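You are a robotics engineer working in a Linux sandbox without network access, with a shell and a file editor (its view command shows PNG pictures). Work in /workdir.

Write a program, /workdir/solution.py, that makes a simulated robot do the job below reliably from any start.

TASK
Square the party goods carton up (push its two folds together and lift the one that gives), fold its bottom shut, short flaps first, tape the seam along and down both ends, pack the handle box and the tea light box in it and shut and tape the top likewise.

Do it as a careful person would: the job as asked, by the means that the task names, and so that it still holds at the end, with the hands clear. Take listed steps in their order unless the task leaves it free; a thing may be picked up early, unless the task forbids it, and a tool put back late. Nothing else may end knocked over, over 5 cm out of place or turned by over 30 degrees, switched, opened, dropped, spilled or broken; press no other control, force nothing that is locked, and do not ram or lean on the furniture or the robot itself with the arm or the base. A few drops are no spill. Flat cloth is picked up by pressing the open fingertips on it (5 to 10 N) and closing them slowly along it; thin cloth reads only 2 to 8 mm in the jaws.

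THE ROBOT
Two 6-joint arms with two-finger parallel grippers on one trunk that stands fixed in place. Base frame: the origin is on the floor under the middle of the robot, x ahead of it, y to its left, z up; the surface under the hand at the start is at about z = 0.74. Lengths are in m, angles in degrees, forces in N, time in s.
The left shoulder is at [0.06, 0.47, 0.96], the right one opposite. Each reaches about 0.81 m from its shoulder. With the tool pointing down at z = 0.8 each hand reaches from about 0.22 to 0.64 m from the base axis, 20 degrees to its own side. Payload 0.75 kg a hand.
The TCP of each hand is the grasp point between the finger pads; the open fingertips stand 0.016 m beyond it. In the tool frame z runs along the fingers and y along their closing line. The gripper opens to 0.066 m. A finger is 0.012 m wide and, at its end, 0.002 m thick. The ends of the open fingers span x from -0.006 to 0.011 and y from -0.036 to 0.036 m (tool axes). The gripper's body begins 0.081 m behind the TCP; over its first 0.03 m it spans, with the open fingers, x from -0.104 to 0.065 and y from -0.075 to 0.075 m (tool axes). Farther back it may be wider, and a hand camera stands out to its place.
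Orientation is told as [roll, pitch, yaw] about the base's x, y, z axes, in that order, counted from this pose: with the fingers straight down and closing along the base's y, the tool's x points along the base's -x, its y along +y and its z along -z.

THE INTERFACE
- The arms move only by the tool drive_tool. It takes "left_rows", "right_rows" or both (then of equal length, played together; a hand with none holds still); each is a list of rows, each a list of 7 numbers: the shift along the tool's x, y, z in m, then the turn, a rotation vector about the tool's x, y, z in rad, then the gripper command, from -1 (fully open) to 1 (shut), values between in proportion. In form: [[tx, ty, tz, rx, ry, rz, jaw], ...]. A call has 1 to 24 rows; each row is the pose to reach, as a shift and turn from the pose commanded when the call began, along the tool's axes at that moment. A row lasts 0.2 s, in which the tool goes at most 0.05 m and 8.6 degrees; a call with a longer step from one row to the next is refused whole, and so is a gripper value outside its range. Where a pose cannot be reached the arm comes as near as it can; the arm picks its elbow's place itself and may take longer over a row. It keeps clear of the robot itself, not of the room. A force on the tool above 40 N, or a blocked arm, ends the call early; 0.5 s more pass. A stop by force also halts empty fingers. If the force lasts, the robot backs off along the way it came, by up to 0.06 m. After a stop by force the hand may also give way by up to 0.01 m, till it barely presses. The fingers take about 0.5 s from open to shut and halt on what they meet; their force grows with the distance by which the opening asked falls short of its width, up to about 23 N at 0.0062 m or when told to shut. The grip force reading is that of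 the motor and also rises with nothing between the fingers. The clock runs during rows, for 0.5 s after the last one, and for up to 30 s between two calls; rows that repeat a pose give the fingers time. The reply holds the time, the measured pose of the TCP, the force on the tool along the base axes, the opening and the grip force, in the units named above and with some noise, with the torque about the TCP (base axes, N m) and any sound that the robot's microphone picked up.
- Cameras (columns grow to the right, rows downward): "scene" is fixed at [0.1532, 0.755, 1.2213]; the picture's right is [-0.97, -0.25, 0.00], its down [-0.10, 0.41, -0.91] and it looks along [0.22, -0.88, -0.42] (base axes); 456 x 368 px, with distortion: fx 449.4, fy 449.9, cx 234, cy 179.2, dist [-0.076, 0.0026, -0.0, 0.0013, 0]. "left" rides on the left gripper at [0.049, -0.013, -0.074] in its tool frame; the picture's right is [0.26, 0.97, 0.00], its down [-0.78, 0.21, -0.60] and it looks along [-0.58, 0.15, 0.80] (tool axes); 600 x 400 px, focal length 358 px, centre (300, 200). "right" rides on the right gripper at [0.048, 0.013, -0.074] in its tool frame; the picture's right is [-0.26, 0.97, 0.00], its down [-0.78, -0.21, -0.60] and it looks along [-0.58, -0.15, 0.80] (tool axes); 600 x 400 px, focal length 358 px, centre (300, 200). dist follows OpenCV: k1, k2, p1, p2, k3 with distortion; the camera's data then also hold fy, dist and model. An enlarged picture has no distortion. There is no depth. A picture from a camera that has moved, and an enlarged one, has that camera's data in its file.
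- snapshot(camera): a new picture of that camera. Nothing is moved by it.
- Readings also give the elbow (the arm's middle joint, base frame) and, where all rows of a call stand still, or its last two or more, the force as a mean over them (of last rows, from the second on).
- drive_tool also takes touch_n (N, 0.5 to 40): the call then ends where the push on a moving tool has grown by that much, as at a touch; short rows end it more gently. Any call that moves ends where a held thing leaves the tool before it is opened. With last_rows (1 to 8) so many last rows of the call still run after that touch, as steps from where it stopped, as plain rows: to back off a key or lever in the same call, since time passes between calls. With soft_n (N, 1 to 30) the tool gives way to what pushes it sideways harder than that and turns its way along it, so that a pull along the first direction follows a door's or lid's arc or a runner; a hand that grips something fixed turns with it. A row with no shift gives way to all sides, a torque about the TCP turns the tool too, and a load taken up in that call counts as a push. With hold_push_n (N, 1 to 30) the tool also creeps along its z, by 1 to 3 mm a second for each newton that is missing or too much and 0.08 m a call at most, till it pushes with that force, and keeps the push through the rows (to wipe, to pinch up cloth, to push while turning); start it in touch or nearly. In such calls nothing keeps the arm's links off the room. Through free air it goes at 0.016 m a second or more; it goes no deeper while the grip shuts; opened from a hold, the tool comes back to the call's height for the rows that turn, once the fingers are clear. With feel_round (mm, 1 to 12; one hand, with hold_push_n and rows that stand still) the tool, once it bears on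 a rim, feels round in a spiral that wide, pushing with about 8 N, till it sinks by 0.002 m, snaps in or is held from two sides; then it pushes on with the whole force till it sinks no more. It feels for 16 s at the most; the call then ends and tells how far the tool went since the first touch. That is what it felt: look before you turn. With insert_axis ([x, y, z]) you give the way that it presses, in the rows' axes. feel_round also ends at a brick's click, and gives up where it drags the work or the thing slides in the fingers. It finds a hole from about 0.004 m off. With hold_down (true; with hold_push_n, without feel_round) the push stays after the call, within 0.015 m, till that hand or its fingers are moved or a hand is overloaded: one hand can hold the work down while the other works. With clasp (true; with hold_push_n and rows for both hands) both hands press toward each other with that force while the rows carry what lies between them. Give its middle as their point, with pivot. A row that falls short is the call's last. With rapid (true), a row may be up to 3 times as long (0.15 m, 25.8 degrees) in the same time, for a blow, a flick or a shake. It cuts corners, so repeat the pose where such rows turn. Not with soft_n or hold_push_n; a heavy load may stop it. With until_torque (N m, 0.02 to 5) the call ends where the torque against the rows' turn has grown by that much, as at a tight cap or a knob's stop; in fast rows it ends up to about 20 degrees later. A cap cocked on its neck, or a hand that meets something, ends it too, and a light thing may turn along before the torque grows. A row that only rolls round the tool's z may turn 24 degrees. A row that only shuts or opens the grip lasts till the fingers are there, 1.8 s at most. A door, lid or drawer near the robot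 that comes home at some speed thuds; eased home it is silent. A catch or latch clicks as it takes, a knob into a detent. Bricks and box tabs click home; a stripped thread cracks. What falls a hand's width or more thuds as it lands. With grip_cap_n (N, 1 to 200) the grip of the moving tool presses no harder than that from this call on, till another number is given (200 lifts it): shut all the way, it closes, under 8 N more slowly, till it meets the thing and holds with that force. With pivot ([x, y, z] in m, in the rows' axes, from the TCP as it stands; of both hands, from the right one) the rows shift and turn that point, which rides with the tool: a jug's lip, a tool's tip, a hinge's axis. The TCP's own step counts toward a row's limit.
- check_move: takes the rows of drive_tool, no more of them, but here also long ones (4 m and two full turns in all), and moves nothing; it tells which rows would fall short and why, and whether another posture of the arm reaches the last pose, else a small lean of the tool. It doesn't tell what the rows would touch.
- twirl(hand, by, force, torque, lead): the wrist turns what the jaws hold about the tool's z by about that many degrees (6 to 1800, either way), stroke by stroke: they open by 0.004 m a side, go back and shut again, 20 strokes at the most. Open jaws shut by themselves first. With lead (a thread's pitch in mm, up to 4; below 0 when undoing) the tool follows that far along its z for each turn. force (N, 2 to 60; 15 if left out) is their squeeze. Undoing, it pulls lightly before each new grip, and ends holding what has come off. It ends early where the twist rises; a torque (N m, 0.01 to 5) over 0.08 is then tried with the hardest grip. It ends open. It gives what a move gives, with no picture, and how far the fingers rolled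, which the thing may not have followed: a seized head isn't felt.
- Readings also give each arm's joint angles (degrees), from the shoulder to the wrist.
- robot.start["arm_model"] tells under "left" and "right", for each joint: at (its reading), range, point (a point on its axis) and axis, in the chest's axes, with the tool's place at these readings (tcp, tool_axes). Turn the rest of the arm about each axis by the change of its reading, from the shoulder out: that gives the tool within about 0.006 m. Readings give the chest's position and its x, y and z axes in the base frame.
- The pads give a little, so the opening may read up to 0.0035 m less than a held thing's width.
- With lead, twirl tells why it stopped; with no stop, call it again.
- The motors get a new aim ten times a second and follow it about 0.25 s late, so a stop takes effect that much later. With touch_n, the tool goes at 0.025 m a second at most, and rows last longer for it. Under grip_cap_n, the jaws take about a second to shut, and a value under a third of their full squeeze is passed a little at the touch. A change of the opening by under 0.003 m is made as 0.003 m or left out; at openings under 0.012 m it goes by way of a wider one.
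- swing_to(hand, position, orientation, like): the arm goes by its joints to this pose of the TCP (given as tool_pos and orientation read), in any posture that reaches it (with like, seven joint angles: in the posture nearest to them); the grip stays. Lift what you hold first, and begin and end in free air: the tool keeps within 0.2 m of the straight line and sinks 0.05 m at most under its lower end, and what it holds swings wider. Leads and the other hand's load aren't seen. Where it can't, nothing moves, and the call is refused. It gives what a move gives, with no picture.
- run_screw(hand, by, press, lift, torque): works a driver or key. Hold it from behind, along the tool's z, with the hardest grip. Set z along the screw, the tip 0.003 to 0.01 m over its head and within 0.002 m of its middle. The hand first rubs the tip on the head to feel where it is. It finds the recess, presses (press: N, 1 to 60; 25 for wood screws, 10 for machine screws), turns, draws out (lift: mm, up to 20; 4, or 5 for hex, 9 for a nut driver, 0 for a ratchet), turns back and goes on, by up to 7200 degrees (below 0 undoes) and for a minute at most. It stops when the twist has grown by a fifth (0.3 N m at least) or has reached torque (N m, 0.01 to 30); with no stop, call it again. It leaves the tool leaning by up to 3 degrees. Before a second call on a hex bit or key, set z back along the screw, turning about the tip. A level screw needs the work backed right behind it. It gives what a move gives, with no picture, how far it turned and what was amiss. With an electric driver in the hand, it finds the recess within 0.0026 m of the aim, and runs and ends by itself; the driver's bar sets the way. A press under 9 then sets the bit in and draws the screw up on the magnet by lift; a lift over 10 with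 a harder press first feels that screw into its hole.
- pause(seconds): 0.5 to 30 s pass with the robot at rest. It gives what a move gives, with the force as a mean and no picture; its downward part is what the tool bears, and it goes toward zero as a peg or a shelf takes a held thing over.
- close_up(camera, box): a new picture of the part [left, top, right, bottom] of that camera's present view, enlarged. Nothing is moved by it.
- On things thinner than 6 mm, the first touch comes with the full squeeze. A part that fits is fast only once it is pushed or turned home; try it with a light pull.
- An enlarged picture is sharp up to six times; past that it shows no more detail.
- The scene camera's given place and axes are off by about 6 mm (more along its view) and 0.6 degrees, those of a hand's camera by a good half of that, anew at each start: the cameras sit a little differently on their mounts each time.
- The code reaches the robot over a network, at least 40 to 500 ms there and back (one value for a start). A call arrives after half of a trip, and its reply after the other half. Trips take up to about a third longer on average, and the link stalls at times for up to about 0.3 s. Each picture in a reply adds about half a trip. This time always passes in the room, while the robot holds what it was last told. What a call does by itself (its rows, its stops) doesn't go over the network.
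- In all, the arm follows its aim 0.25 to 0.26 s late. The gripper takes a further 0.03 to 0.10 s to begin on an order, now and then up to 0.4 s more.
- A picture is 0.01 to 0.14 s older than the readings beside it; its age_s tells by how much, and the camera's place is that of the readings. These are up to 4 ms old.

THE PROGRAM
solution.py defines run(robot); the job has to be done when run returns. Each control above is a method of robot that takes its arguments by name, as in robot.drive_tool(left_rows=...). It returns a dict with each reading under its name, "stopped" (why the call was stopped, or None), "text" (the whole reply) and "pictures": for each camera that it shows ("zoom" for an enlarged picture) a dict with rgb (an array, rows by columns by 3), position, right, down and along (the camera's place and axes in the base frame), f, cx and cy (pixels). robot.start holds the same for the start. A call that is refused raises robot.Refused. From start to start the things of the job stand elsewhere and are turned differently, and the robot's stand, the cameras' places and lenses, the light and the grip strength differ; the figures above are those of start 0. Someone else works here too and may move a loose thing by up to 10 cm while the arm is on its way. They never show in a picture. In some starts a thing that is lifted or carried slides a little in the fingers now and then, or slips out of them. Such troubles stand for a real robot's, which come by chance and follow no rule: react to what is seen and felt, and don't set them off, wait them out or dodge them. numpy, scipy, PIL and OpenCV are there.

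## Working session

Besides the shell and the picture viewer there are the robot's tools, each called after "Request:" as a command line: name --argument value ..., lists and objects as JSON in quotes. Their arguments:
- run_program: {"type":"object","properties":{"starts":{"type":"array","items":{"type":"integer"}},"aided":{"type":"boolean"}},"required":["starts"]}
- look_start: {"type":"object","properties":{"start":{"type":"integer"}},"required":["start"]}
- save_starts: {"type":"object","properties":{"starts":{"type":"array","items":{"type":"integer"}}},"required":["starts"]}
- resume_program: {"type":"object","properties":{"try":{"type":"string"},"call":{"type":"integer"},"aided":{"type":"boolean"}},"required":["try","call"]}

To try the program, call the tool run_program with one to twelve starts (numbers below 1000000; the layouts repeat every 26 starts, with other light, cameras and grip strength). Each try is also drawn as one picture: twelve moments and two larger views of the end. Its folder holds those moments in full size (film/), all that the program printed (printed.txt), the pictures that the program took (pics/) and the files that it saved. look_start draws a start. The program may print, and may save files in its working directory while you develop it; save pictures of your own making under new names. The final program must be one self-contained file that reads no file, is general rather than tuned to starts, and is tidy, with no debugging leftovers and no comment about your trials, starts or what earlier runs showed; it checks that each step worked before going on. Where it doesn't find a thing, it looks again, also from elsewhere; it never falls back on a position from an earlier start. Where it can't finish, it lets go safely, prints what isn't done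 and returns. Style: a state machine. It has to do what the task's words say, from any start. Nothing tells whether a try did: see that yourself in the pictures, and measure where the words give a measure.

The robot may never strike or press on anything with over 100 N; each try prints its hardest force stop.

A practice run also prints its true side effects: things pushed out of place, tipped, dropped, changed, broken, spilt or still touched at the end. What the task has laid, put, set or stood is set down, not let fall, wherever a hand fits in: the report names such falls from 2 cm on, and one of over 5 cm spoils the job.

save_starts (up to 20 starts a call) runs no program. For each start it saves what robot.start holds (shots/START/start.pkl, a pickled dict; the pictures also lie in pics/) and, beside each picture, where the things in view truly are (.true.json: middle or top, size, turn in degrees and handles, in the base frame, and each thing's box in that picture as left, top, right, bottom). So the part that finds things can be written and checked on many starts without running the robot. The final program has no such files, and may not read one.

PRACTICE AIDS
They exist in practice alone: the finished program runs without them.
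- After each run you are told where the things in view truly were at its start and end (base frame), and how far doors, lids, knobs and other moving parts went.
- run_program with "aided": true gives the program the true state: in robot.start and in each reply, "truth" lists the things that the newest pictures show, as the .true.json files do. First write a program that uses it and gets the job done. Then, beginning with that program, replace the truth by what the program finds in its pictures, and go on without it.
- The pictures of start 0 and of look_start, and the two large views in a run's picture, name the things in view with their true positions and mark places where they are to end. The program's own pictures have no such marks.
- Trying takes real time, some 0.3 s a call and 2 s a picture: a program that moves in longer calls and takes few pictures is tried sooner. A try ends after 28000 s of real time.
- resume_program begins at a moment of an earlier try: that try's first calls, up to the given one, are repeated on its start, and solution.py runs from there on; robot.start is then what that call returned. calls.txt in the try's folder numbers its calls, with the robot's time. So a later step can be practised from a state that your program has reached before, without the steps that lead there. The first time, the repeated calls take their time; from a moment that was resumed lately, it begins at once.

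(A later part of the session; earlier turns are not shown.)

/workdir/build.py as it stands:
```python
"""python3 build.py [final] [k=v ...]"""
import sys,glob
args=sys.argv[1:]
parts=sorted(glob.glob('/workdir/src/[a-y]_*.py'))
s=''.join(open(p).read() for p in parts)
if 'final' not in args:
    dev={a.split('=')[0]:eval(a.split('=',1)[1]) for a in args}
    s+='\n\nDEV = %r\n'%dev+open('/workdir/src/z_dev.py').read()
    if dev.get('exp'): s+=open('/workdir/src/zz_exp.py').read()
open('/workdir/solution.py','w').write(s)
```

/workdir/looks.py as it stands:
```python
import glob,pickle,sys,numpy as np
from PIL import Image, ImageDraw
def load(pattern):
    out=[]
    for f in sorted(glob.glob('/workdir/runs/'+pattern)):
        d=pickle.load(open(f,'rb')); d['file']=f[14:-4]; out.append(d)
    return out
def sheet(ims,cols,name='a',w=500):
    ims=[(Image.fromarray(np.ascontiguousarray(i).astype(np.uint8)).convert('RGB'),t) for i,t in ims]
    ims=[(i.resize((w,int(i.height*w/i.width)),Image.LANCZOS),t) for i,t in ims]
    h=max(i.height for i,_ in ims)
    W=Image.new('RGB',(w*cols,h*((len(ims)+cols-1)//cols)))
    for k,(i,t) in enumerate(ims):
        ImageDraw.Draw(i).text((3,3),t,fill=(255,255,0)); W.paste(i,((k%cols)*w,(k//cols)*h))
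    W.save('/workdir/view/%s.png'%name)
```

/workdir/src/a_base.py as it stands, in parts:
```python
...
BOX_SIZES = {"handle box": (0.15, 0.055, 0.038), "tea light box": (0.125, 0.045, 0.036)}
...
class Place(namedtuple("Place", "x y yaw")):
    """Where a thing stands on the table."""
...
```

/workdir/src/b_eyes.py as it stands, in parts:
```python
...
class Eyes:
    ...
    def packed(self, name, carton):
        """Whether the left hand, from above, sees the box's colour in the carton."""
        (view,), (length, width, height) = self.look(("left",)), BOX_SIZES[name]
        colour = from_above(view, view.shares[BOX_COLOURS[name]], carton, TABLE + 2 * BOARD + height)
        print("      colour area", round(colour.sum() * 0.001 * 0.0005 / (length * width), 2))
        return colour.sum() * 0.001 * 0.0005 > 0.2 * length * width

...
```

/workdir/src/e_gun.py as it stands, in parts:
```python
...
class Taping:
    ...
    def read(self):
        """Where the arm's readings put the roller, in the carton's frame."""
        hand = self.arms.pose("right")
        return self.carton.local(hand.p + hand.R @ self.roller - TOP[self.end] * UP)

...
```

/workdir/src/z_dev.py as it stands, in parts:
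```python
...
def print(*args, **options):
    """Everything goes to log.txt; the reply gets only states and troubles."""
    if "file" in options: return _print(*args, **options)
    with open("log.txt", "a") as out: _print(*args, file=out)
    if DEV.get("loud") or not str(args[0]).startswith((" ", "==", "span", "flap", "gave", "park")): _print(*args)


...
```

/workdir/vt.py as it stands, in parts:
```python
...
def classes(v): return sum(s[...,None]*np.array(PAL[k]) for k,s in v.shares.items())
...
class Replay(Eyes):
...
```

Request:
resume_program --try "103_start14" --call 308 --aided true

```text
start 14: the program ran to its end; ended at 1124 s after 238 calls; force stops 0; side effects: none; picture: runs/104_start14/film.png
truly, at the start (base frame, m): party goods carton middle [0.442, -0.072, 0.742], turned -72.0 degrees; handle box middle [0.407, 0.299, 0.759], turned 96.0 degrees; party goods carton inside top [0.39, -0.089, 0.828], turned -72.0 degrees; tea light box middle [0.561, 0.269, 0.758], turned 33.0 degrees; party goods carton left bottom flap middle [0.336, -0.07, 0.749], turned to 0.0 degrees (shut 90.0, open 0.0); party goods carton front bottom flap middle [0.343, -0.104, 0.742], turned to 0.0 degrees (shut 90.0, open 0.0); party goods carton left wall middle [0.431, -0.039, 0.749], turned to 2.0 degrees (shut 90.0, open 0.0); party goods carton back bottom flap middle [0.396, -0.266, 0.752], turned to 0.0 degrees (shut 90.0, open 0.0); party goods carton back wall middle [0.495, -0.234, 0.752], turned to 178.0 degrees (shut 90.0, open 0.0); party goods carton left top flap middle [0.526, -0.008, 0.749], turned to 0.0 degrees (shut 90.0, open 0.0); party goods carton front top flap middle [0.541, -0.04, 0.742], turned to 0.0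 degrees (shut 90.0, open 0.0); party goods carton back top flap middle [0.594, -0.201, 0.752], turned to -0.0 degrees (shut 90.0, open 0.0)
truly, at the end (base frame, m): party goods carton middle [0.369, -0.183, 0.802], turned 165.0 degrees; party goods carton back top flap middle [0.396, -0.055, 0.863], turned to 90.1 degrees (shut 90.0, open 0.0); party goods carton front top flap middle [0.38, -0.141, 0.863], turned to 90.2 degrees (shut 90.0, open 0.0); party goods carton right top flap middle [0.312, -0.077, 0.857], turned to 92.9 degrees (shut 90.0, open 0.0); party goods carton back wall middle [0.407, -0.013, 0.802], turned to 92.1 degrees (shut 90.0, open 0.0); party goods carton right wall middle [0.27, -0.067, 0.802], turned to 87.9 degrees (shut 90.0, open 0.0); party goods carton left top flap middle [0.464, -0.119, 0.859], turned to 90.0 degrees (shut 90.0, open 0.0)
truly, parts that move: party goods carton left bottom flap turns from 90 (shut) to 0 (open) degrees: 0 at the start, 0 to 93.1 on the way, 89.7 at the end; party goods carton front bottom flap turns from 90 (shut) to 0 (open) degrees: 0 at the start, 0 to 90.3 on the way, 90 at the end; party goods carton left wall turns from 90 (shut) to 0 (open) degrees: 2 at the start, 2 to 87.9 on the way, 87.9 at the end; party goods carton back bottom flap turns from 90 (shut) to 0 (open) degrees: 0 at the start, 0 to 90.3 on the way, 90 at the end; party goods carton back wall turns from 90 (shut) to 0 (open) degrees: 178 at the start, 92.1 to 178 on the way, 92.1 at the end; party goods carton left top flap turns from 90 (shut) to 0 (open) degrees: 0 at the start, 0 to 148.7 on the way, 90 at the end; party goods carton front top flap turns from 90 (shut) to 0 (open) degrees: 0 at the start, -1.1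 to 90.3 on the way, 90.2 at the end; party goods carton back top flap turns from 90 (shut) to 0 (open) degrees: -0 at the start, -1.3 to 90.3 on the way, 90.1 at the end
 standing (395 -53 89.8) skew 2 short [7. 5.] long [2. 2.] | lw=88 sup 0.97 0.84 0.78
== [386] top fold_short_flaps t=795
   [391] standing (397 -55 88.2) skew 2 short [29. 37.] long [1. 1.] | ltf=33 lw=88 rtf=24 sup 0.90 0.92 0.81
== [401] top fold_short_flaps t=831
   [405] standing (401 -52 88.4) skew 2 short [97. 99.] long [ 1. -1.] | ltf=89 lw=88 rtf=93 sup 0.90 0.92 0.92
== [405] top turn_for_taping t=836
   [409] standing (401 -53 88.4) skew 2 short [95. 98.] long [-8. -0.] | ltf=89 lw=88 rtf=93 sup 0.93
flap 0.0024
== [417] top turn_for_taping t=861
   [421] standing (407 -114 164.6)err(7 3 0.6) skew 1 short [95. 96.] long [4. 0.] | ltf=89 rtf=93 sup 0.89
flap 0.0024
== [429] top turn_for_taping t=883
   [433] standing (387 -105 165.4)err(3 7 1.4) skew 1 short [95. 96.] long [5. 1.] | ltf=89 rtf=93 sup 0.91
== [433] top fold_long_flaps t=886
   [449] standing (390 -91 165.1)err(2 9 0.1) skew 2 short [88. 86.] long [97. 88.] | bbf=90 btf=90 fbf=90 ftf=90 lbf=90 ltf=91 lw=88 rtf=93 sup 0.99 0.94
== [449] top take_gun t=924
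   [452] gun (632 -482 24.3) sup 0.70
   [458] gun_below (625 -490 24.1)err(10 9 0.1) sup 0.96
== [468] top tape_far_end t=976
      seam 5 2.1 0.48
   [472] roller (392 -99 164.9) at (-151 36 918) hand (124 29 169) sup 0.93 0.72
      seam 5 -0.9 0.47
   [475] roller (390 -103 165.1) at (-172 -2 870) hand (132 23 176) sup 0.92 0.87
== [489] top tape_seam t=1008
      seam -2 -0.6 0.23
   [492] roller_on_top (-93 1) sup 0.71
      seam -3 -0.6 0.20
   [494] roller_on_top (-75 -4) sup 0.67
      seam -6 -0.9 0.18
   [496] roller_on_top (-52 -3) true (-56 -5) sup 0.65
      seam -4 -0.9 0.17
   [498] roller_on_top (-32 -6) true (-36 -8) sup 0.70
      seam -2 -1.5 0.17
   [500] roller_on_top (-9 -5) true (-12 -7) sup 0.81
      seam -2 -1.5 0.16
   [502] roller_on_top (8 -6) true (6 -8) sup 0.82
      seam -2 -1.5 0.18
   [504] roller_on_top (31 -3) true (28 -5) sup 0.81
== [510] top tape_near_end t=1046
== [527] top check_tape t=1074
      seam -1 -1.2 0.28
   [530] bare_seam (Place(x=np.float64(0.3901688538368061), y=np.float64(-0.10057102322192003), yaw=np.float64(165.1431260334862)), np.float64(0.0)) sup 0.78
rips {'far': 4, 'top': 11, 'near': 3}
== [530] top return_gun t=1080
== [538] top check_gun_home t=1109
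   [541] gun (618 -481 24.4)err(2 11 0.4) sup 0.73
== [541] top finish t=1113
   [546] standing (393 -94 166.2)err(5 4 1.2) skew 1 short [88. 87.] long [86. 87.] | btf=90 ftf=90 ltf=90 rtf=93 sup 0.97 0.91
END top None []
```

```bash
cd /workdir; head -42 runs/104_start14/log.txt | cut -c1-170
```

```text
== [309] top pack t=632
   [313] standing (371 -43 88.5) skew 2 short [9. 6.] long [1. 3.] | lw=88 sup 0.89
   [316] boxes h(364 323 4.3)err(-1 6 0.3) sup 0.74
   [320] box_below h(369 315 0.6)err(4 -2 -3.4) sup 0.95
   [323] box_below h(366 310 0.0)err(1 -7 -4.0) sup 0.96
pack handle box -0.009705553941455891 [-0.0219 -0.0386  0.7747]
== [339] top check_packed t=689
      colour area 0.77
   [342] packed True sup 
== [342] top pack t=696
   [347] standing (383 -40 89.1) skew 2 short [12.  6.] long [2. 2.] | lw=88 sup 0.92
   [350] boxes t(550 325 5.3)err(2 10 2.3) sup 0.93
   [354] box_below t(549 312 -0.1)err(1 -3 -3.1) sup 0.95
   [357] box_below t(550 311 0.2)err(2 -4 -2.8) sup 0.96
pack tea light box 0.026376571485193345 [-0.0206  0.0149  0.8025]
== [370] top check_packed t=754
      colour area 1.24
   [373] packed True sup 
== [373] top fold_short_flaps t=762
   [378] standing (395 -53 89.8) skew 2 short [7. 5.] long [2. 2.] | lw=88 sup 0.97 0.84 0.78
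== [386] top fold_short_flaps t=795
   [391] standing (397 -55 88.2) skew 2 short [29. 37.] long [1. 1.] | ltf=33 lw=88 rtf=24 sup 0.90 0.92 0.81
== [401] top fold_short_flaps t=831
   [405] standing (401 -52 88.4) skew 2 short [97. 99.] long [ 1. -1.] | ltf=89 lw=88 rtf=93 sup 0.90 0.92 0.92
== [405] top turn_for_taping t=836
   [409] standing (401 -53 88.4) skew 2 short [95. 98.] long [-8. -0.] | ltf=89 lw=88 rtf=93 sup 0.93
flap 0.0024
== [417] top turn_for_taping t=861
   [421] standing (407 -114 164.6)err(7 3 0.6) skew 1 short [95. 96.] long [4. 0.] | ltf=89 rtf=93 sup 0.89
flap 0.0024
== [429] top turn_for_taping t=883
   [433] standing (387 -105 165.4)err(3 7 1.4) skew 1 short [95. 96.] long [5. 1.] | ltf=89 rtf=93 sup 0.91
== [433] top fold_long_flaps t=886
   [449] standing (390 -91 165.1)err(2 9 0.1) skew 2 short [88. 86.] long [97. 88.] | bbf=90 btf=90 fbf=90 ftf=90 lbf=90 ltf=91 lw=88 rtf=93 sup 0.99 0.94
== [449] top take_gun t=924
   [452] gun (632 -482 24.3) sup 0.70
   [458] gun_below (625 -490 24.1)err(10 9 0.1) sup 0.96
== [468] top tape_far_end t=976
      seam 5 2.1 0.48
   [472] roller (392 -99 164.9) at (-151 36 918) hand (124 29 169) sup 0.93 0.72
      seam 5 -0.9 0.47
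   [475] roller (390 -103 165.1) at (-172 -2 870) hand (132 23 176) sup 0.92 0.87
```

View /workdir/runs/104_start14/film.png

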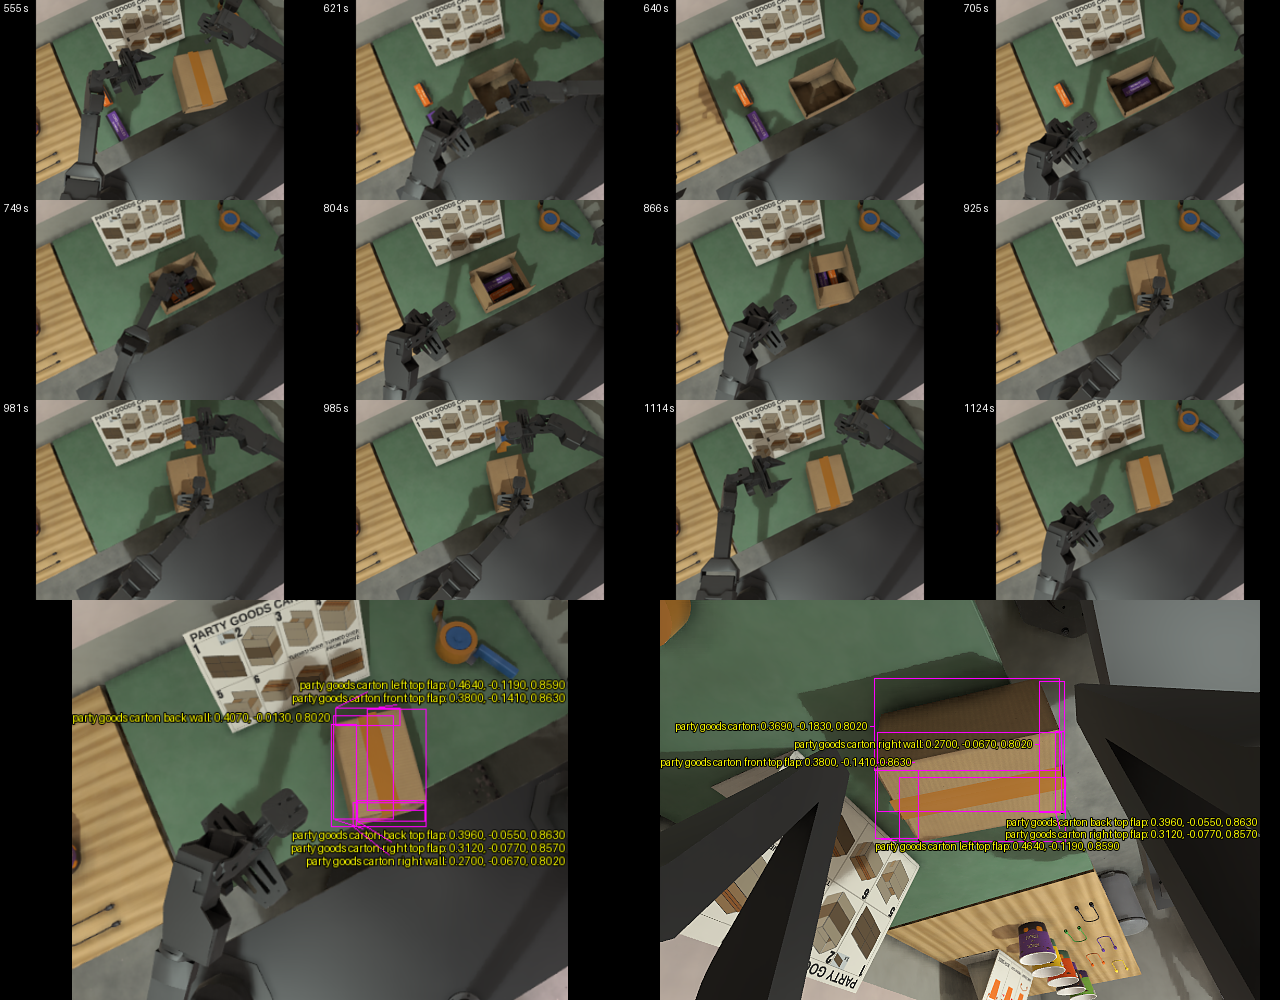

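```bash
cd /workdir; cat > /tmp/v.py <<'E'
exec(open('/workdir/vt.py').read())
ims=[]
for d in load('104_start14/look_*packed.pkl'):
    r=Replay(d); c=Place(*d['args'][1][2])
    for n in BOX_SIZES: print(n,r.packed(n,c))
    ims+=[(r.V[0].rgb,d['file']),(classes(r.V[0]),'')]
    print({k:(v['centre'],v.get('yaw'),v.get('tilt')) for k,v in d['truth'].items() if 'box' in k and k in d['fresh']})
sheet(ims,2,w=500)
E
python3 /tmp/v.py; grep -n "pack:" runs/104_start14/trace.txt | cut -c1-120; python3 build.py
```

```text
      colour area 0.77
handle box True
      colour area 0.34
tea light box True
{'handle box': ([0.412, -0.045, 0.766], 91.0, 0), 'tea light box': ([0.548, 0.315, 0.758], 3.0, 0)}
      colour area 0.77
handle box True
      colour area 1.24
tea light box True
{'handle box': ([0.426, -0.061, 0.766], 91.0, 0), 'tea light box': ([0.362, -0.057, 0.765], -87.0, 0)}
12:[328] pack:1253 l (396 235 988) d(-3 1 -9) F(0 -1 -5) w54   
13:[329] pack:1254 l (393 -55 996) d(1 1 -1) F(-9 14 -6) w54   
14:[330] pack:1257 l (405 -53 862) d(0 3 -17) F(9 -14 -3) w54   
15:[331] pack:1258 l (404 -53 869) d(-1 6 -23) F(3 -4 -6) w54   
16:[332] pack:1258 l (405 -57 883) d(-1 5 -19) F(0 -0 -6) w54   
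17:[333] pack:1258 l (405 -58 884) d(-0 2 -14) F(4 -8 -1) w54   
18:[334] pack:1258 l (404 -57 878) d(-1 1 -15) F(8 -14 -3) w54   
19:[335] pack:1259 l (425 -64 851) d(19 -6 38) F(2 -1 20) w54   
20:[336] pack:1260 l (415 -69 760) d(9 -11 36) F(-4 8 12) w56   
22:[338] pack:1263 l (405 -54 873) d(-1 4 -19) F(1 -2 -5) w66   
23:[339] pack:1264 l (391 -58 996) d(-1 -2 -1) F(-9 13 -5) w66   
39:[363] pack:1253 l (411 238 992) d(2 0 -5) F(8 -4 -1) w44   
40:[364] pack:1254 l (403 -52 997) d(-1 0 0) F(-9 14 -6) w44   
41:[365] pack:1257 l (358 -52 871) d(1 -1 0) F(-8 10 -1) w44   
42:[366] pack:1259 l (358 -52 795) d(1 -1 4) F(1 -2 3) w44   
43:[367] pack:1260 l (364 -63 787) d(7 -12 39) F(-9 14 30) w44   
45:[369] pack:1263 l (356 -51 854) d(-1 0 -16) F(1 -1 -4) w66   
46:[370] pack:1264 l (404 -51 997) d(-1 1 -0) F(-9 12 -4) w66   
```

View /workdir/view/a.png

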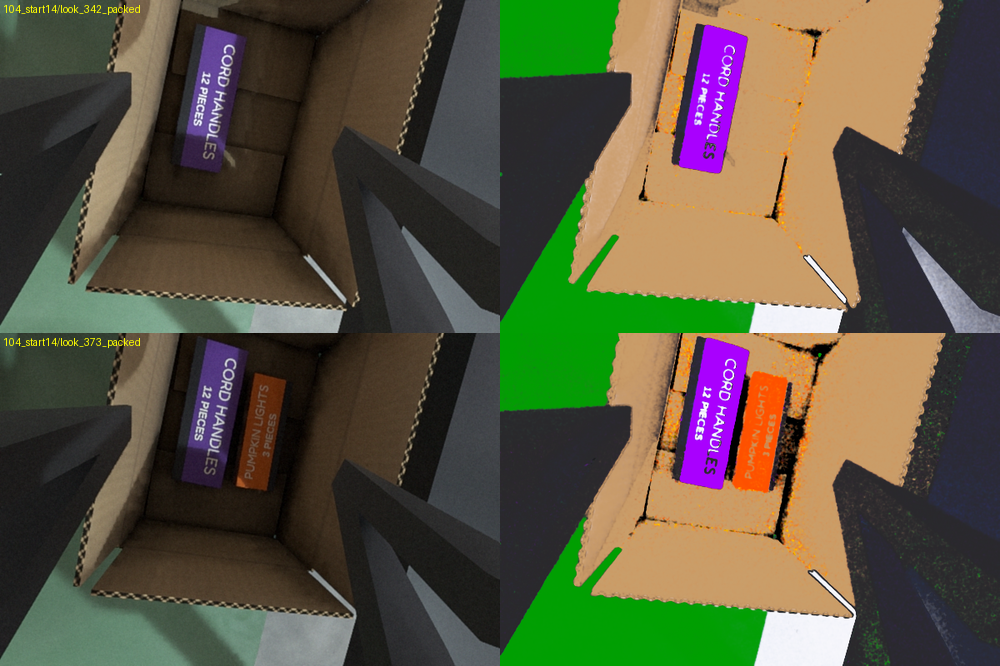

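Request:
run_program --starts '[13,7,19,3]' --aided true

```text
start 13: the program ran to its end; ended at 208 s after 118 calls; force stops 0; side effects: parcel right is still touched; picture: runs/105_start13/film.png
truly, at the start (base frame, m): party goods carton middle [0.43, -0.03, 0.742], turned -90.0 degrees; handle box middle [0.366, 0.178, 0.759], turned 103.0 degrees; party goods carton inside top [0.375, -0.03, 0.828], turned -90.0 degrees; tea light box middle [0.586, 0.275, 0.758], turned 90.0 degrees; party goods carton back bottom flap middle [0.326, -0.2, 0.752], turned to 0.0 degrees (shut 90.0, open 0.0); party goods carton front bottom flap middle [0.326, -0.03, 0.742], turned to 0.0 degrees (shut 90.0, open 0.0); party goods carton left bottom flap middle [0.33, 0.005, 0.749], turned to 0.0 degrees (shut 90.0, open 0.0); party goods carton left wall middle [0.43, 0.005, 0.749], turned to 2.0 degrees (shut 90.0, open 0.0); party goods carton back wall middle [0.43, -0.2, 0.752], turned to 178.0 degrees (shut 90.0, open 0.0); party goods carton left top flap middle [0.53, 0.005, 0.749], turned to 0.0 degrees (shut 90.0, open 0.0); party goods carton back top flap middle [0.534, -0.2, 0.752], turned to 0.0 degrees (shut 90.0, open 0.0); party goods carton front top flap middle [0.534, -0.03, 0.742], turned to 0.0 degrees (shut 90.0, open 0.0)
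truly, at the end (base frame, m): party goods carton middle [0.375, 0.087, 0.742], turned -105.0 degrees; handle box middle [0.366, 0.315, 0.759], turned 175.0 degrees; tea light box middle [0.551, 0.318, 0.758], turned 175.0 degrees; party goods carton left wall middle [0.404, 0.2, 0.829], turned to 86.5 degrees (shut 90.0, open 0.0); party goods carton right wall middle [0.343, -0.036, 0.828], turned to 86.5 degrees (shut 90.0, open 0.0); party goods carton left bottom flap middle [0.308, 0.225, 0.829], turned to 0.0 degrees (shut 90.0, open 0.0); party goods carton right bottom flap middle [0.246, -0.011, 0.828], turned to 0.2 degrees (shut 90.0, open 0.0); party goods carton right top flap middle [0.439, -0.061, 0.828], turned to -0.0 degrees (shut 90.0, open 0.0); party goods carton left top flap middle [0.501, 0.174, 0.829], turned to 0.1 degrees (shut 90.0, open 0.0); party goods carton back wall middle [0.372, 0.077, 0.915], turned to 93.5 degrees (shut 90.0, open 0.0); party goods carton back bottom flap middle [0.272, 0.103, 0.915], turned to 0.0 degrees (shut 90.0, open 0.0); party goods carton front bottom flap middle [0.274, 0.113, 0.743], turned to 1.1 degrees (shut 90.0, open 0.0); party goods carton back top flap middle [0.473, 0.051, 0.915], turned to 0.2 degrees (shut 90.0, open 0.0)
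truly, parts that move: party goods carton back bottom flap turns from 90 (shut) to 0 (open) degrees: 0 at the start, 0 to 0 on the way, 0 at the end; party goods carton front bottom flap turns from 90 (shut) to 0 (open) degrees: 0 at the start, 0 to 1.2 on the way, 1.1 at the end; party goods carton left bottom flap turns from 90 (shut) to 0 (open) degrees: 0 at the start, 0 to 0 on the way, 0 at the end; party goods carton left wall turns from 90 (shut) to 0 (open) degrees: 2 at the start, 2 to 135 on the way, 86.5 at the end; party goods carton back wall turns from 90 (shut) to 0 (open) degrees: 178 at the start, 45 to 178 on the way, 93.5 at the end; party goods carton left top flap turns from 90 (shut) to 0 (open) degrees: 0 at the start, 0 to 0.1 on the way, 0.1 at the end; party goods carton back top flap turns from 90 (shut) to 0 (open) degrees: 0 at the start, 0 to 0.2 on the way, 0.2 at the end; party goods carton front top flap turns from 90 (shut) to 0 (open) degrees: 0 at the start, 0 to 0.2 on the way, 0.2 at the end
stand_up: stopped in row 7 (left hand): the arm was blocked (hand on something outside)
stand_up: stopped in row 7 (left hand): the arm was blocked (hand on something outside)
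stand_up: stopped in row 7 (left hand): the arm was blocked (hand on something outside)
END bottom recover ['fold the bottom shut', 'tape the bottom', 'pack the handle box', 'pack the tea light box', 'fold the top shut', 'tape the top', 'put the tape gun back']

start 7: the program ran to its end; ended at 168 s after 96 calls; force stops 0; side effects: none; picture: runs/105_start7/film.png
truly, at the start (base frame, m): party goods carton middle [0.387, -0.025, 0.742], turned -90.0 degrees; handle box middle [0.359, 0.245, 0.759], turned -70.0 degrees; party goods carton inside top [0.332, -0.025, 0.828], turned -90.0 degrees; tea light box middle [0.573, 0.256, 0.758], turned 177.0 degrees; party goods carton left bottom flap middle [0.287, 0.011, 0.749], turned to 0.0 degrees (shut 90.0, open 0.0); party goods carton front bottom flap middle [0.283, -0.025, 0.742], turned to 0.0 degrees (shut 90.0, open 0.0); party goods carton back bottom flap middle [0.282, -0.194, 0.752], turned to 0.0 degrees (shut 90.0, open 0.0); party goods carton left wall middle [0.387, 0.01, 0.749], turned to 2.0 degrees (shut 90.0, open 0.0); party goods carton back wall middle [0.386, -0.195, 0.752], turned to 178.0 degrees (shut 90.0, open 0.0); party goods carton left top flap middle [0.487, 0.009, 0.749], turned to 0.0 degrees (shut 90.0, open 0.0); party goods carton front top flap middle [0.491, -0.026, 0.742], turned to 0.0 degrees (shut 90.0, open 0.0); party goods carton back top flap middle [0.49, -0.196, 0.752], turned to 0.0 degrees (shut 90.0, open 0.0)
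truly, at the end (base frame, m): party goods carton middle [0.295, -0.054, 0.886], turned -29.0 degrees; handle box middle [0.37, 0.281, 0.759], turned 4.0 degrees; party goods carton inside top [0.336, 0.022, 0.941], turned -29.0 degrees; tea light box middle [0.573, 0.256, 0.758], turned 177.0 degrees; party goods carton front bottom flap middle [0.294, -0.054, 0.99], turned to -1.0 degrees (shut 90.0, open 0.0); party goods carton left bottom flap middle [0.261, 0.052, 0.986], turned to 1.7 degrees (shut 90.0, open 0.0); party goods carton back bottom flap middle [0.44, 0.042, 0.99], turned to -1.4 degrees (shut 90.0, open 0.0); party goods carton right bottom flap middle [0.473, -0.064, 0.986], turned to 1.8 degrees (shut 90.0, open 0.0); party goods carton left wall middle [0.261, 0.053, 0.886], turned to 61.2 degrees (shut 90.0, open 0.0)
truly, parts that move: party goods carton left bottom flap turns from 90 (shut) to 0 (open) degrees: 0 at the start, 0 to 6.4 on the way, 1.7 at the end; party goods carton front bottom flap turns from 90 (shut) to 0 (open) degrees: 0 at the start, -1 to 0.1 on the way, -1 at the end; party goods carton back bottom flap turns from 90 (shut) to 0 (open) degrees: 0 at the start, -1.5 to 0.3 on the way, -1.4 at the end; party goods carton left wall turns from 90 (shut) to 0 (open) degrees: 2 at the start, 2 to 132 on the way, 61.2 at the end; party goods carton back wall turns from 90 (shut) to 0 (open) degrees: 178 at the start, 48 to 178 on the way, 118.8 at the end; party goods carton left top flap turns from 90 (shut) to 0 (open) degrees: 0 at the start, 0 to 0 on the way, -0 at the end; party goods carton front top flap turns from 90 (shut) to 0 (open) degrees: 0 at the start, 0 to 1.2 on the way, 0.5 at the end; party goods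 carton back top flap turns from 90 (shut) to 0 (open) degrees: 0 at the start, 0 to 0.5 on the way, -0 at the end
fold_short_flaps: the left hand cannot reach [0.259 0.064 1.11 ]
fold_short_flaps: the right hand cannot reach [ 0.539 -0.095  1.095]
fold_short_flaps: the left hand cannot reach [0.25  0.062 1.11 ]
END bottom recover ['fold the bottom shut', 'tape the bottom', 'pack the handle box', 'pack the tea light box', 'fold the top shut', 'tape the top', 'put the tape gun back']

start 19: the program ran to its end; ended at 181 s after 88 calls; force stops 0; side effects: none; picture: runs/105_start19/film.png
truly, at the start (base frame, m): party goods carton middle [0.335, 0.013, 0.742], turned -95.0 degrees; handle box middle [0.359, 0.301, 0.759], turned 87.0 degrees; party goods carton inside top [0.281, 0.017, 0.828], turned -95.0 degrees; tea light box middle [0.482, 0.263, 0.758], turned 174.0 degrees; party goods carton left wall middle [0.338, 0.048, 0.749], turned to 2.0 degrees (shut 90.0, open 0.0); party goods carton front bottom flap middle [0.232, 0.021, 0.742], turned to 0.0 degrees (shut 90.0, open 0.0); party goods carton left bottom flap middle [0.239, 0.056, 0.749], turned to 0.0 degrees (shut 90.0, open 0.0); party goods carton back wall middle [0.322, -0.156, 0.752], turned to 178.0 degrees (shut 90.0, open 0.0); party goods carton back bottom flap middle [0.218, -0.148, 0.752], turned to 0.0 degrees (shut 90.0, open 0.0); party goods carton left top flap middle [0.438, 0.04, 0.749], turned to 0.0 degrees (shut 90.0, open 0.0); party goods carton front top flap middle [0.439, 0.005, 0.742], turned to 0.0 degrees (shut 90.0, open 0.0); party goods carton back top flap middle [0.425, -0.165, 0.752], turned to 0.0 degrees (shut 90.0, open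 0.0); cord end middle [0.241, 0.623, 0.746], turned 0.0 degrees
truly, at the end (base frame, m): party goods carton middle [0.395, -0.037, 0.742], turned -90.0 degrees; handle box middle [0.359, 0.301, 0.759], turned 87.0 degrees; tea light box middle [0.482, 0.263, 0.758], turned 174.0 degrees; party goods carton back bottom flap middle [0.291, -0.066, 0.913], turned to 0.3 degrees (shut 90.0, open 0.0); party goods carton back wall middle [0.395, -0.065, 0.913], turned to 99.5 degrees (shut 90.0, open 0.0); party goods carton right bottom flap middle [0.295, -0.174, 0.827], turned to -0.0 degrees (shut 90.0, open 0.0); party goods carton left bottom flap middle [0.294, 0.07, 0.828], turned to -0.0 degrees (shut 90.0, open 0.0); party goods carton back top flap middle [0.498, -0.065, 0.913], turned to 0.2 degrees (shut 90.0, open 0.0); party goods carton left wall middle [0.394, 0.07, 0.828], turned to 80.5 degrees (shut 90.0, open 0.0); party goods carton front bottom flap middle [0.291, -0.038, 0.742], turned to 0.9 degrees (shut 90.0, open 0.0); party goods carton right top flap middle [0.495, -0.174, 0.827], turned to -1.0 degrees (shut 90.0, open 0.0); party goods carton left top flap middle [0.494, 0.071, 0.828], turned to -0.1 degrees (shut 90.0, open 0.0)
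truly, parts that move: party goods carton left wall turns from 90 (shut) to 0 (open) degrees: 2 at the start, 2 to 135 on the way, 80.5 at the end; party goods carton front bottom flap turns from 90 (shut) to 0 (open) degrees: 0 at the start, 0 to 1.4 on the way, 0.9 at the end; party goods carton left bottom flap turns from 90 (shut) to 0 (open) degrees: 0 at the start, 0 to 0 on the way, -0 at the end; party goods carton back wall turns from 90 (shut) to 0 (open) degrees: 178 at the start, 45 to 178 on the way, 99.5 at the end; party goods carton back bottom flap turns from 90 (shut) to 0 (open) degrees: 0 at the start, 0 to 0.3 on the way, 0.3 at the end; party goods carton left top flap turns from 90 (shut) to 0 (open) degrees: 0 at the start, -0.1 to 0 on the way, -0.1 at the end; party goods carton front top flap turns from 90 (shut) to 0 (open) degrees: 0 at the start, 0 to 6.9 on the way, 0.9 at the end; party goods carton back top flap turns from 90 (shut) to 0 (open) degrees: 0 at the start, 0 to 0.2 on the way, 0.2 at the end
turn_for_taping: the flap is not between the fingers
turn_for_taping: the flap is not between the fingers
turn_for_taping: the flap is not between the fingers
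END bottom recover ['fold the bottom shut', 'tape the bottom', 'pack the handle box', 'pack the tea light box', 'fold the top shut', 'tape the top', 'put the tape gun back']

start 3: the program ran to its end; ended at 91 s after 54 calls; force stops 0; side effects: none; picture: runs/105_start3/film.png
truly, at the start (base frame, m): party goods carton middle [0.53, -0.24, 0.742], turned -103.0 degrees; handle box middle [0.357, 0.129, 0.759], turned 51.0 degrees; party goods carton inside top [0.477, -0.227, 0.828], turned -103.0 degrees; tea light box middle [0.533, 0.037, 0.758], turned -1.0 degrees; party goods carton front bottom flap middle [0.429, -0.216, 0.742], turned to 0.0 degrees (shut 90.0, open 0.0); party goods carton left bottom flap middle [0.441, -0.183, 0.749], turned to 0.0 degrees (shut 90.0, open 0.0); party goods carton back bottom flap middle [0.39, -0.381, 0.752], turned to 0.0 degrees (shut 90.0, open 0.0); party goods carton right bottom flap middle [0.385, -0.416, 0.745], turned to -0.0 degrees (shut 90.0, open 0.0); party goods carton left wall middle [0.538, -0.206, 0.749], turned to 2.0 degrees (shut 90.0, open 0.0); party goods carton back wall middle [0.491, -0.405, 0.752], turned to 178.0 degrees (shut 90.0, open 0.0); party goods carton left top flap middle [0.635, -0.229, 0.749], turned to 0.0 degrees (shut 90.0, open 0.0); party goods carton front top flap middle [0.631, -0.264, 0.742], turned to 0.0 degrees (shut 90.0, open 0.0); party goods carton back top flap middle [0.592, -0.429, 0.752], turned to 0.0 degrees (shut 90.0, open 0.0)
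truly, at the end (base frame, m): party goods carton middle [0.53, -0.24, 0.742], turned -103.0 degrees; handle box middle [0.37, 0.212, 0.759], turned -1.0 degrees; party goods carton inside top [0.477, -0.227, 0.828], turned -103.0 degrees; tea light box middle [0.533, 0.037, 0.758], turned -1.0 degrees; party goods carton left bottom flap middle [0.441, -0.183, 0.749], turned to 0.0 degrees (shut 90.0, open 0.0); party goods carton left wall middle [0.538, -0.206, 0.749], turned to 2.0 degrees (shut 90.0, open 0.0); party goods carton front bottom flap middle [0.429, -0.216, 0.742], turned to 0.0 degrees (shut 90.0, open 0.0); party goods carton left top flap middle [0.635, -0.229, 0.749], turned to 0.0 degrees (shut 90.0, open 0.0); party goods carton front top flap middle [0.631, -0.264, 0.742], turned to 0.0 degrees (shut 90.0, open 0.0); party goods carton back bottom flap middle [0.39, -0.381, 0.752], turned to 0.0 degrees (shut 90.0, open 0.0); party goods carton right bottom flap middle [0.385, -0.416, 0.745], turned to -0.0 degrees (shut 90.0, open 0.0); carton leaflet middle [0.807, -0.29, 0.873], turned -92.0 degrees; party goods carton back wall middle [0.491, -0.405, 0.752], turned to 178.0 degrees (shut 90.0, open 0.0)
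truly, parts that move: party goods carton front bottom flap turns from 90 (shut) to 0 (open) degrees: 0 at the start, 0 to 0 on the way, 0 at the end; party goods carton left bottom flap turns from 90 (shut) to 0 (open) degrees: 0 at the start, 0 to 0 on the way, 0 at the end; party goods carton back bottom flap turns from 90 (shut) to 0 (open) degrees: 0 at the start, 0 to 0 on the way, 0 at the end; party goods carton right bottom flap turns from 90 (shut) to 0 (open) degrees: -0 at the start, -0 to -0 on the way, -0 at the end; party goods carton left wall turns from 90 (shut) to 0 (open) degrees: 2 at the start, 2 to 2 on the way, 2 at the end; party goods carton back wall turns from 90 (shut) to 0 (open) degrees: 178 at the start, 178 to 178 on the way, 178 at the end; party goods carton left top flap turns from 90 (shut) to 0 (open) degrees: 0 at the start, 0 to 0 on the way, 0 at the end; party goods carton front top flap turns from 90 (shut) to 0 (open) degrees: 0 at the start, 0 to 0 on the way, 0 at the end
make_room: the tea light box has moved out of reach
make_room: the tea light box has moved out of reach
make_room: the tea light box has moved out of reach
END bottom recover ['square the carton up', 'fold the bottom shut', 'tape the bottom', 'pack the handle box', 'pack the tea light box', 'fold the top shut', 'tape the top', 'put the tape gun back']
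```

```bash
cd /workdir; for s in 13 7; do echo "#### $s"; cut -c1-190 runs/105_start$s/log.txt | head -36; done
```

```text
#### 13
== [0] bottom survey t=0
   [3] gun (486 -483 8.5)err(-2 3 -1.5) sup 0.81
== [3] bottom make_room t=3
   [7] boxes h(367 170 -77.3)err(1 -8 -0.3) t(589 269 -89.3)err(3 -6 0.7) sup 0.98 0.91
park handle box Place(x=np.float64(0.36682106626099215), y=np.float64(0.1697524530371606), yaw=np.float64(-77.30153534233224)) Grasp(flip=0, pitch=10, roll=0, offset=0) Place(x=0.365, y=np.f
   [11] box_below h(364 176 -73.0)err(-2 -2 4.0) sup 0.93
   [14] box_below h(368 179 -72.2)err(2 1 4.8) sup 0.96
== [23] bottom make_room t=38
   [27] boxes h(370 308 -5.7)err(4 -7 -0.7) t(589 271 -89.4)err(3 -4 0.6) sup 0.96 0.91
park tea light box Place(x=np.float64(0.5893245736618805), y=np.float64(0.2705608403227518), yaw=np.float64(-89.41173188973465)) Grasp(flip=0, pitch=10, roll=0, offset=0) Place(x=0.55, y=np.
   [34] box_below t(584 270 -87.0)err(-2 -5 3.0) sup 0.96
   [37] box_below t(587 274 -85.5)err(1 -1 4.5) sup 0.96
== [47] bottom make_room t=75
   [51] boxes h(371 308 -5.7)err(5 -7 -0.7) t(553 310 -4.3)err(2 -8 0.7) sup 0.95 0.92
== [51] bottom place_blank t=78
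   [55] lying (428 -23 89.8) open 2 lw=2 sup 0.96
== [61] bottom place_blank t=98
   [65] lying (386 8 89.7)err(-8 -2 -0.3) open 2  sup 0.97
== [65] bottom square_up t=100
span 0.0102
gave 0.019416098712603136
== [84] bottom stand_up t=142
   [88] lying (374 148 84.0)err(-6 -9 0.0) open 76 lw=73 sup 0.78
   !! ('stopped in row 7 (left hand): the arm was blocked (hand on something outside)',) [('stand_up', 1689), ('roll', 980), ('drive', 302)]
stand_up: stopped in row 7 (left hand): the arm was blocked (hand on something outside)
== [92] bottom recover t=158
   left [0.3839 0.2816 0.8553] [-1.9, 43.0, 0.0, 120.2, 85.5, 92.4, -119.6] [1.0, 0.9, -2.3] 0.0658
   right [ 0.342  -0.0122  0.8591] [44.8, 44.5, 0.0, 112.9, 138.7, 73.7, -120.9] [-0.6, -1.3, -0.5] 0.0658
== [97] bottom stand_up t=169
   [101] lying (383 125 81.2)err(-0 -9 -0.8) open 75 lw=73 sup 0.81
   !! ('stopped in row 7 (left hand): the arm was blocked (hand on something outside)',) [('stand_up', 1689), ('roll', 980), ('drive', 302)]
stand_up: stopped in row 7 (left hand): the arm was blocked (hand on something outside)
== [105] bottom recover t=183
   left [0.3943 0.2565 0.8519] [2.4, 44.5, 0.0, 115.0, 86.0, 91.6, -115.5] [1.1, -0.3, -2.7] 0.0658
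   right [ 0.3374 -0.0341  0.8565] [43.7, 43.1, 0.0, 118.2, 140.4, 76.0, -123.4] [-1.3, -0.2, 0.5] 0.0658
== [110] bottom stand_up t=194
#### 7
== [0] bottom survey t=0
   [3] gun (474 -529 -3.3)err(-1 4 -0.3) sup 0.87
== [3] bottom make_room t=3
   [7] boxes h(362 261 -70.5)err(3 16 -0.5) t(571 268 -3.2)err(-2 12 -0.2) sup 0.98 0.96
park handle box Place(x=np.float64(0.36237119156578673), y=np.float64(0.2605433148862846), yaw=np.float64(-70.48558878404903)) Grasp(flip=0, pitch=10, roll=0, offset=0) Place(x=0.365, y=np.f
   [14] box_below h(359 246 -72.9)err(-0 1 -2.9) sup 0.96
   [17] box_below h(358 243 -73.4)err(-1 -2 -3.4) sup 0.96
== [26] bottom make_room t=40
   [30] boxes h(361 294 4.1)err(-9 13 0.1) t(571 268 -3.2)err(-2 12 -0.2) sup 0.98 0.96
== [30] bottom place_blank t=44
   [34] lying (381 -21 90.0) open 2 lw=2 sup 0.98
== [34] bottom square_up t=51
span 0.0094
gave 0.019260636713066603
== [55] bottom stand_up t=94
   [59] lying (372 -65 97.0)err(-2 -19 1.0) open 64 lw=69 sup 0.73
span -0.009
span -0.0096
== [68] bottom fold_short_flaps t=123
   [73] standing (382 -37 95.4) skew -6 short [3. 2.] long [ 1. -0.] | lw=84 sup 0.90 0.81 0.75
== [81] bottom fold_short_flaps t=152
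   [86] standing (370 3 152.0)err(3 9 1.0) skew -28 short [3. 4.] long [ 0. -0.] | lbf=2 lw=61 rbf=2 sup 0.87 0.87 0.62
   !! ('the left hand cannot reach [0.259 0.064 1.11 ]',) [('fold_short_flaps', 1701), ('crease_short_flaps', 1067), ('swing', 316)]
fold_short_flaps: the left hand cannot reach [0.259 0.064 1.11 ]
== [86] bottom recover t=159
   left [0.2755 0.2606 1.2286] [37.3, -10.0, 0.0, 68.7, 11.1, 110.5, -37.8] [0.3, -1.1, -3.9] 0.066
   right [ 0.275  -0.3357  1.2308] [21.3, -16.9, 0.0, 74.9, 14.8, 113.9, -51.5] [0.9, 0.6, -2.9] 0.066
== [87] bottom fold_short_flaps t=162
   [91] standing (361 0 151.6) skew -24 short [1. 8.] long [ 7. -0.] | lbf=2 lw=61 rbf=2 sup 0.73 0.56 0.50
   !! ('the right hand cannot reach [ 0.539 -0.095  1.095]',) [('fold_short_flaps', 1699), ('break_short_flaps', 1045), ('break_creases', 1028), ('swing', 316)]
fold_short_flaps: the right hand cannot reach [ 0.539 -0.095  1.095]
== [91] bottom recover t=163
   left [0.2643 0.3009 1.2296] [31.0, -16.2, 0.0, 74.5, 12.4, 111.4, -43.5] [0.0, 0.5, -5.8] 0.066
   right [ 0.2649 -0.2993  1.2306] [30.9, -15.8, 0.0, 74.0, 12.7, 111.6, -43.4] [1.4, 1.6, -2.5] 0.066
== [92] bottom fold_short_flaps t=166
   [96] standing (361 -0 151.7) skew -24 short [1. 9.] long [ 7. -1.] | lbf=2 lw=61 rbf=2 sup 0.75 0.60 0.48
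```

```bash
cd /workdir; for s in 19 3; do echo "#### $s"; cut -c1-190 runs/105_start$s/log.txt | head -32; done
```

```text
#### 19
== [0] bottom survey t=0
   [3] gun (487 -556 0.6)err(4 4 -2.4) sup 0.91
== [3] bottom make_room t=3
   [7] boxes h(353 307 -91.9)err(-6 6 1.1) t(479 265 -6.8)err(-3 2 -0.8) sup 0.97 0.95
== [7] bottom place_blank t=10
   [11] lying (332 17 87.2) open 2 lw=2 sup 0.98
== [17] bottom place_blank t=34
   [21] lying (390 -47 86.5)err(-4 1 0.5) open 2 lw=2 sup 0.96
== [21] bottom square_up t=38
span 0.0079
gave 0.01387536903863823
== [40] bottom stand_up t=85
   [44] lying (435 -70 65.3)err(2 2 0.3) open 77 lw=76 sup 0.88
span -0.014
span -0.009
== [53] bottom fold_short_flaps t=119
   [58] standing (355 -61 89.3)err(-40 -10 -0.7) skew 1 short [96. 98.] long [ -0. -33.] |  sup 0.57 0.53 0.61
== [58] bottom turn_for_taping t=126
   [62] standing (336 -63 91.1) skew -0 short [98. 98.] long [  1. -22.] |  sup 0.61
flap 0.0
   !! ('the flap is not between the fingers',) [('turn_for_taping', 1714), ('steer_to', 1709), ('steer', 1013)]
turn_for_taping: the flap is not between the fingers
== [66] bottom recover t=142
   left [0.2481 0.2375 1.2328] [45.6, -10.7, 0.0, 68.4, 8.7, 110.0, -30.7] [2.6, -1.4, 3.2] 0.0659
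   right [ 0.2502 -0.0634  1.0186] [62.4, 10.3, 0.0, 85.5, 5.9, 73.3, -29.8] [2.1, 3.6, 2.0] 0.0
== [69] bottom turn_for_taping t=148
   [73] standing (338 -63 91.7) skew -1 short [95. 98.] long [ 9. -6.] |  sup 0.57
flap 0.0
   !! ('the flap is not between the fingers',) [('turn_for_taping', 1714), ('steer_to', 1709), ('steer', 1013)]
turn_for_taping: the flap is not between the fingers
== [77] bottom recover t=162
   left [0.2273 0.2389 1.2317] [49.1, -14.0, 0.0, 71.9, 7.5, 108.9, -27.8] [-0.9, 1.2, -2.6] 0.0659
#### 3
== [0] bottom survey t=0
   [3] gun (561 -632 31.0) sup 0.63
== [3] bottom make_room t=3
   [7] boxes h(354 137 50.6)err(-3 8 -0.4) t(527 42 -0.8)err(-6 5 0.2) sup 0.95 0.91
park handle box Place(x=np.float64(0.35422679009897623), y=np.float64(0.1373393969004802), yaw=np.float64(50.63219012094176)) Grasp(flip=0, pitch=10, roll=0, offset=0) Place(x=0.365, y=0.215
   [11] box_below h(353 122 50.3)err(-4 -7 -0.7) sup 0.95
   [14] box_below h(354 123 50.6)err(-3 -6 -0.4) sup 0.96
   [17] box_below h(354 126 51.0)err(-3 -3 0.0) sup 0.97
== [26] bottom make_room t=43
   [30] boxes h(368 217 0.2)err(-2 5 1.2) t(528 42 -0.8)err(-5 5 0.2) sup 0.93 0.92
park tea light box Place(x=np.float64(0.5275966874765272), y=np.float64(0.042035279679665756), yaw=np.float64(-0.7937507404946705)) Grasp(flip=0, pitch=20, roll=0, offset=0) Place(x=0.55, y=
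   [34] box_below t(531 32 -2.0)err(-2 -5 -1.0) sup 0.93
   !! ('the tea light box has moved out of reach',) [('make_room', 1635), ('park', 1653), ('pick', 1196)]
make_room: the tea light box has moved out of reach
== [34] bottom recover t=56
   left [0.5269 0.042  0.886 ] [46.8, 57.2, 0.0, 32.6, -14.2, 76.6, 47.5] [-9.5, 10.2, 0.1] 0.066
   right [ 0.3431 -0.1601  1.0873] [43.6, 3.6, 0.0, 81.7, 8.4, 82.7, -36.4] [0.2, -0.5, -0.2] 0.066
== [36] bottom make_room t=62
   [40] boxes h(368 217 0.2)err(-2 5 1.2) t(527 42 -0.8)err(-6 5 0.2) sup 0.93 0.93
park tea light box Place(x=np.float64(0.5273232526231296), y=np.float64(0.041591107761532166), yaw=np.float64(-0.843496547354974)) Grasp(flip=0, pitch=20, roll=0, offset=0) Place(x=0.55, y=0
   [44] box_below t(531 32 -2.1)err(-2 -5 -1.1) sup 0.92
   !! ('the tea light box has moved out of reach',) [('make_room', 1635), ('park', 1653), ('pick', 1196)]
make_room: the tea light box has moved out of reach
== [44] bottom recover t=73
   left [0.5279 0.0409 0.8858] [46.8, 57.9, 0.0, 31.2, -14.1, 77.1, 47.3] [3.8, -5.3, 2.7] 0.066
   right [ 0.3424 -0.1604  1.0895] [43.5, 3.3, 0.0, 81.7, 8.6, 82.7, -36.7] [-0.9, -1.7, 1.3] 0.066
== [46] bottom make_room t=79
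   [50] boxes h(368 217 0.2)err(-2 5 1.2) t(528 42 -0.8)err(-5 5 0.2) sup 0.92 0.94
park tea light box Place(x=np.float64(0.527808296505937), y=np.float64(0.041734582435671214), yaw=np.float64(-0.838280353648022)) Grasp(flip=0, pitch=20, roll=0, offset=0) Place(x=0.55, y=0.
   [54] box_below t(531 32 -2.0)err(-2 -5 -1.0) sup 0.93
   !! ('the tea light box has moved out of reach',) [('make_room', 1635), ('park', 1653), ('pick', 1196)]
make_room: the tea light box has moved out of reach
```

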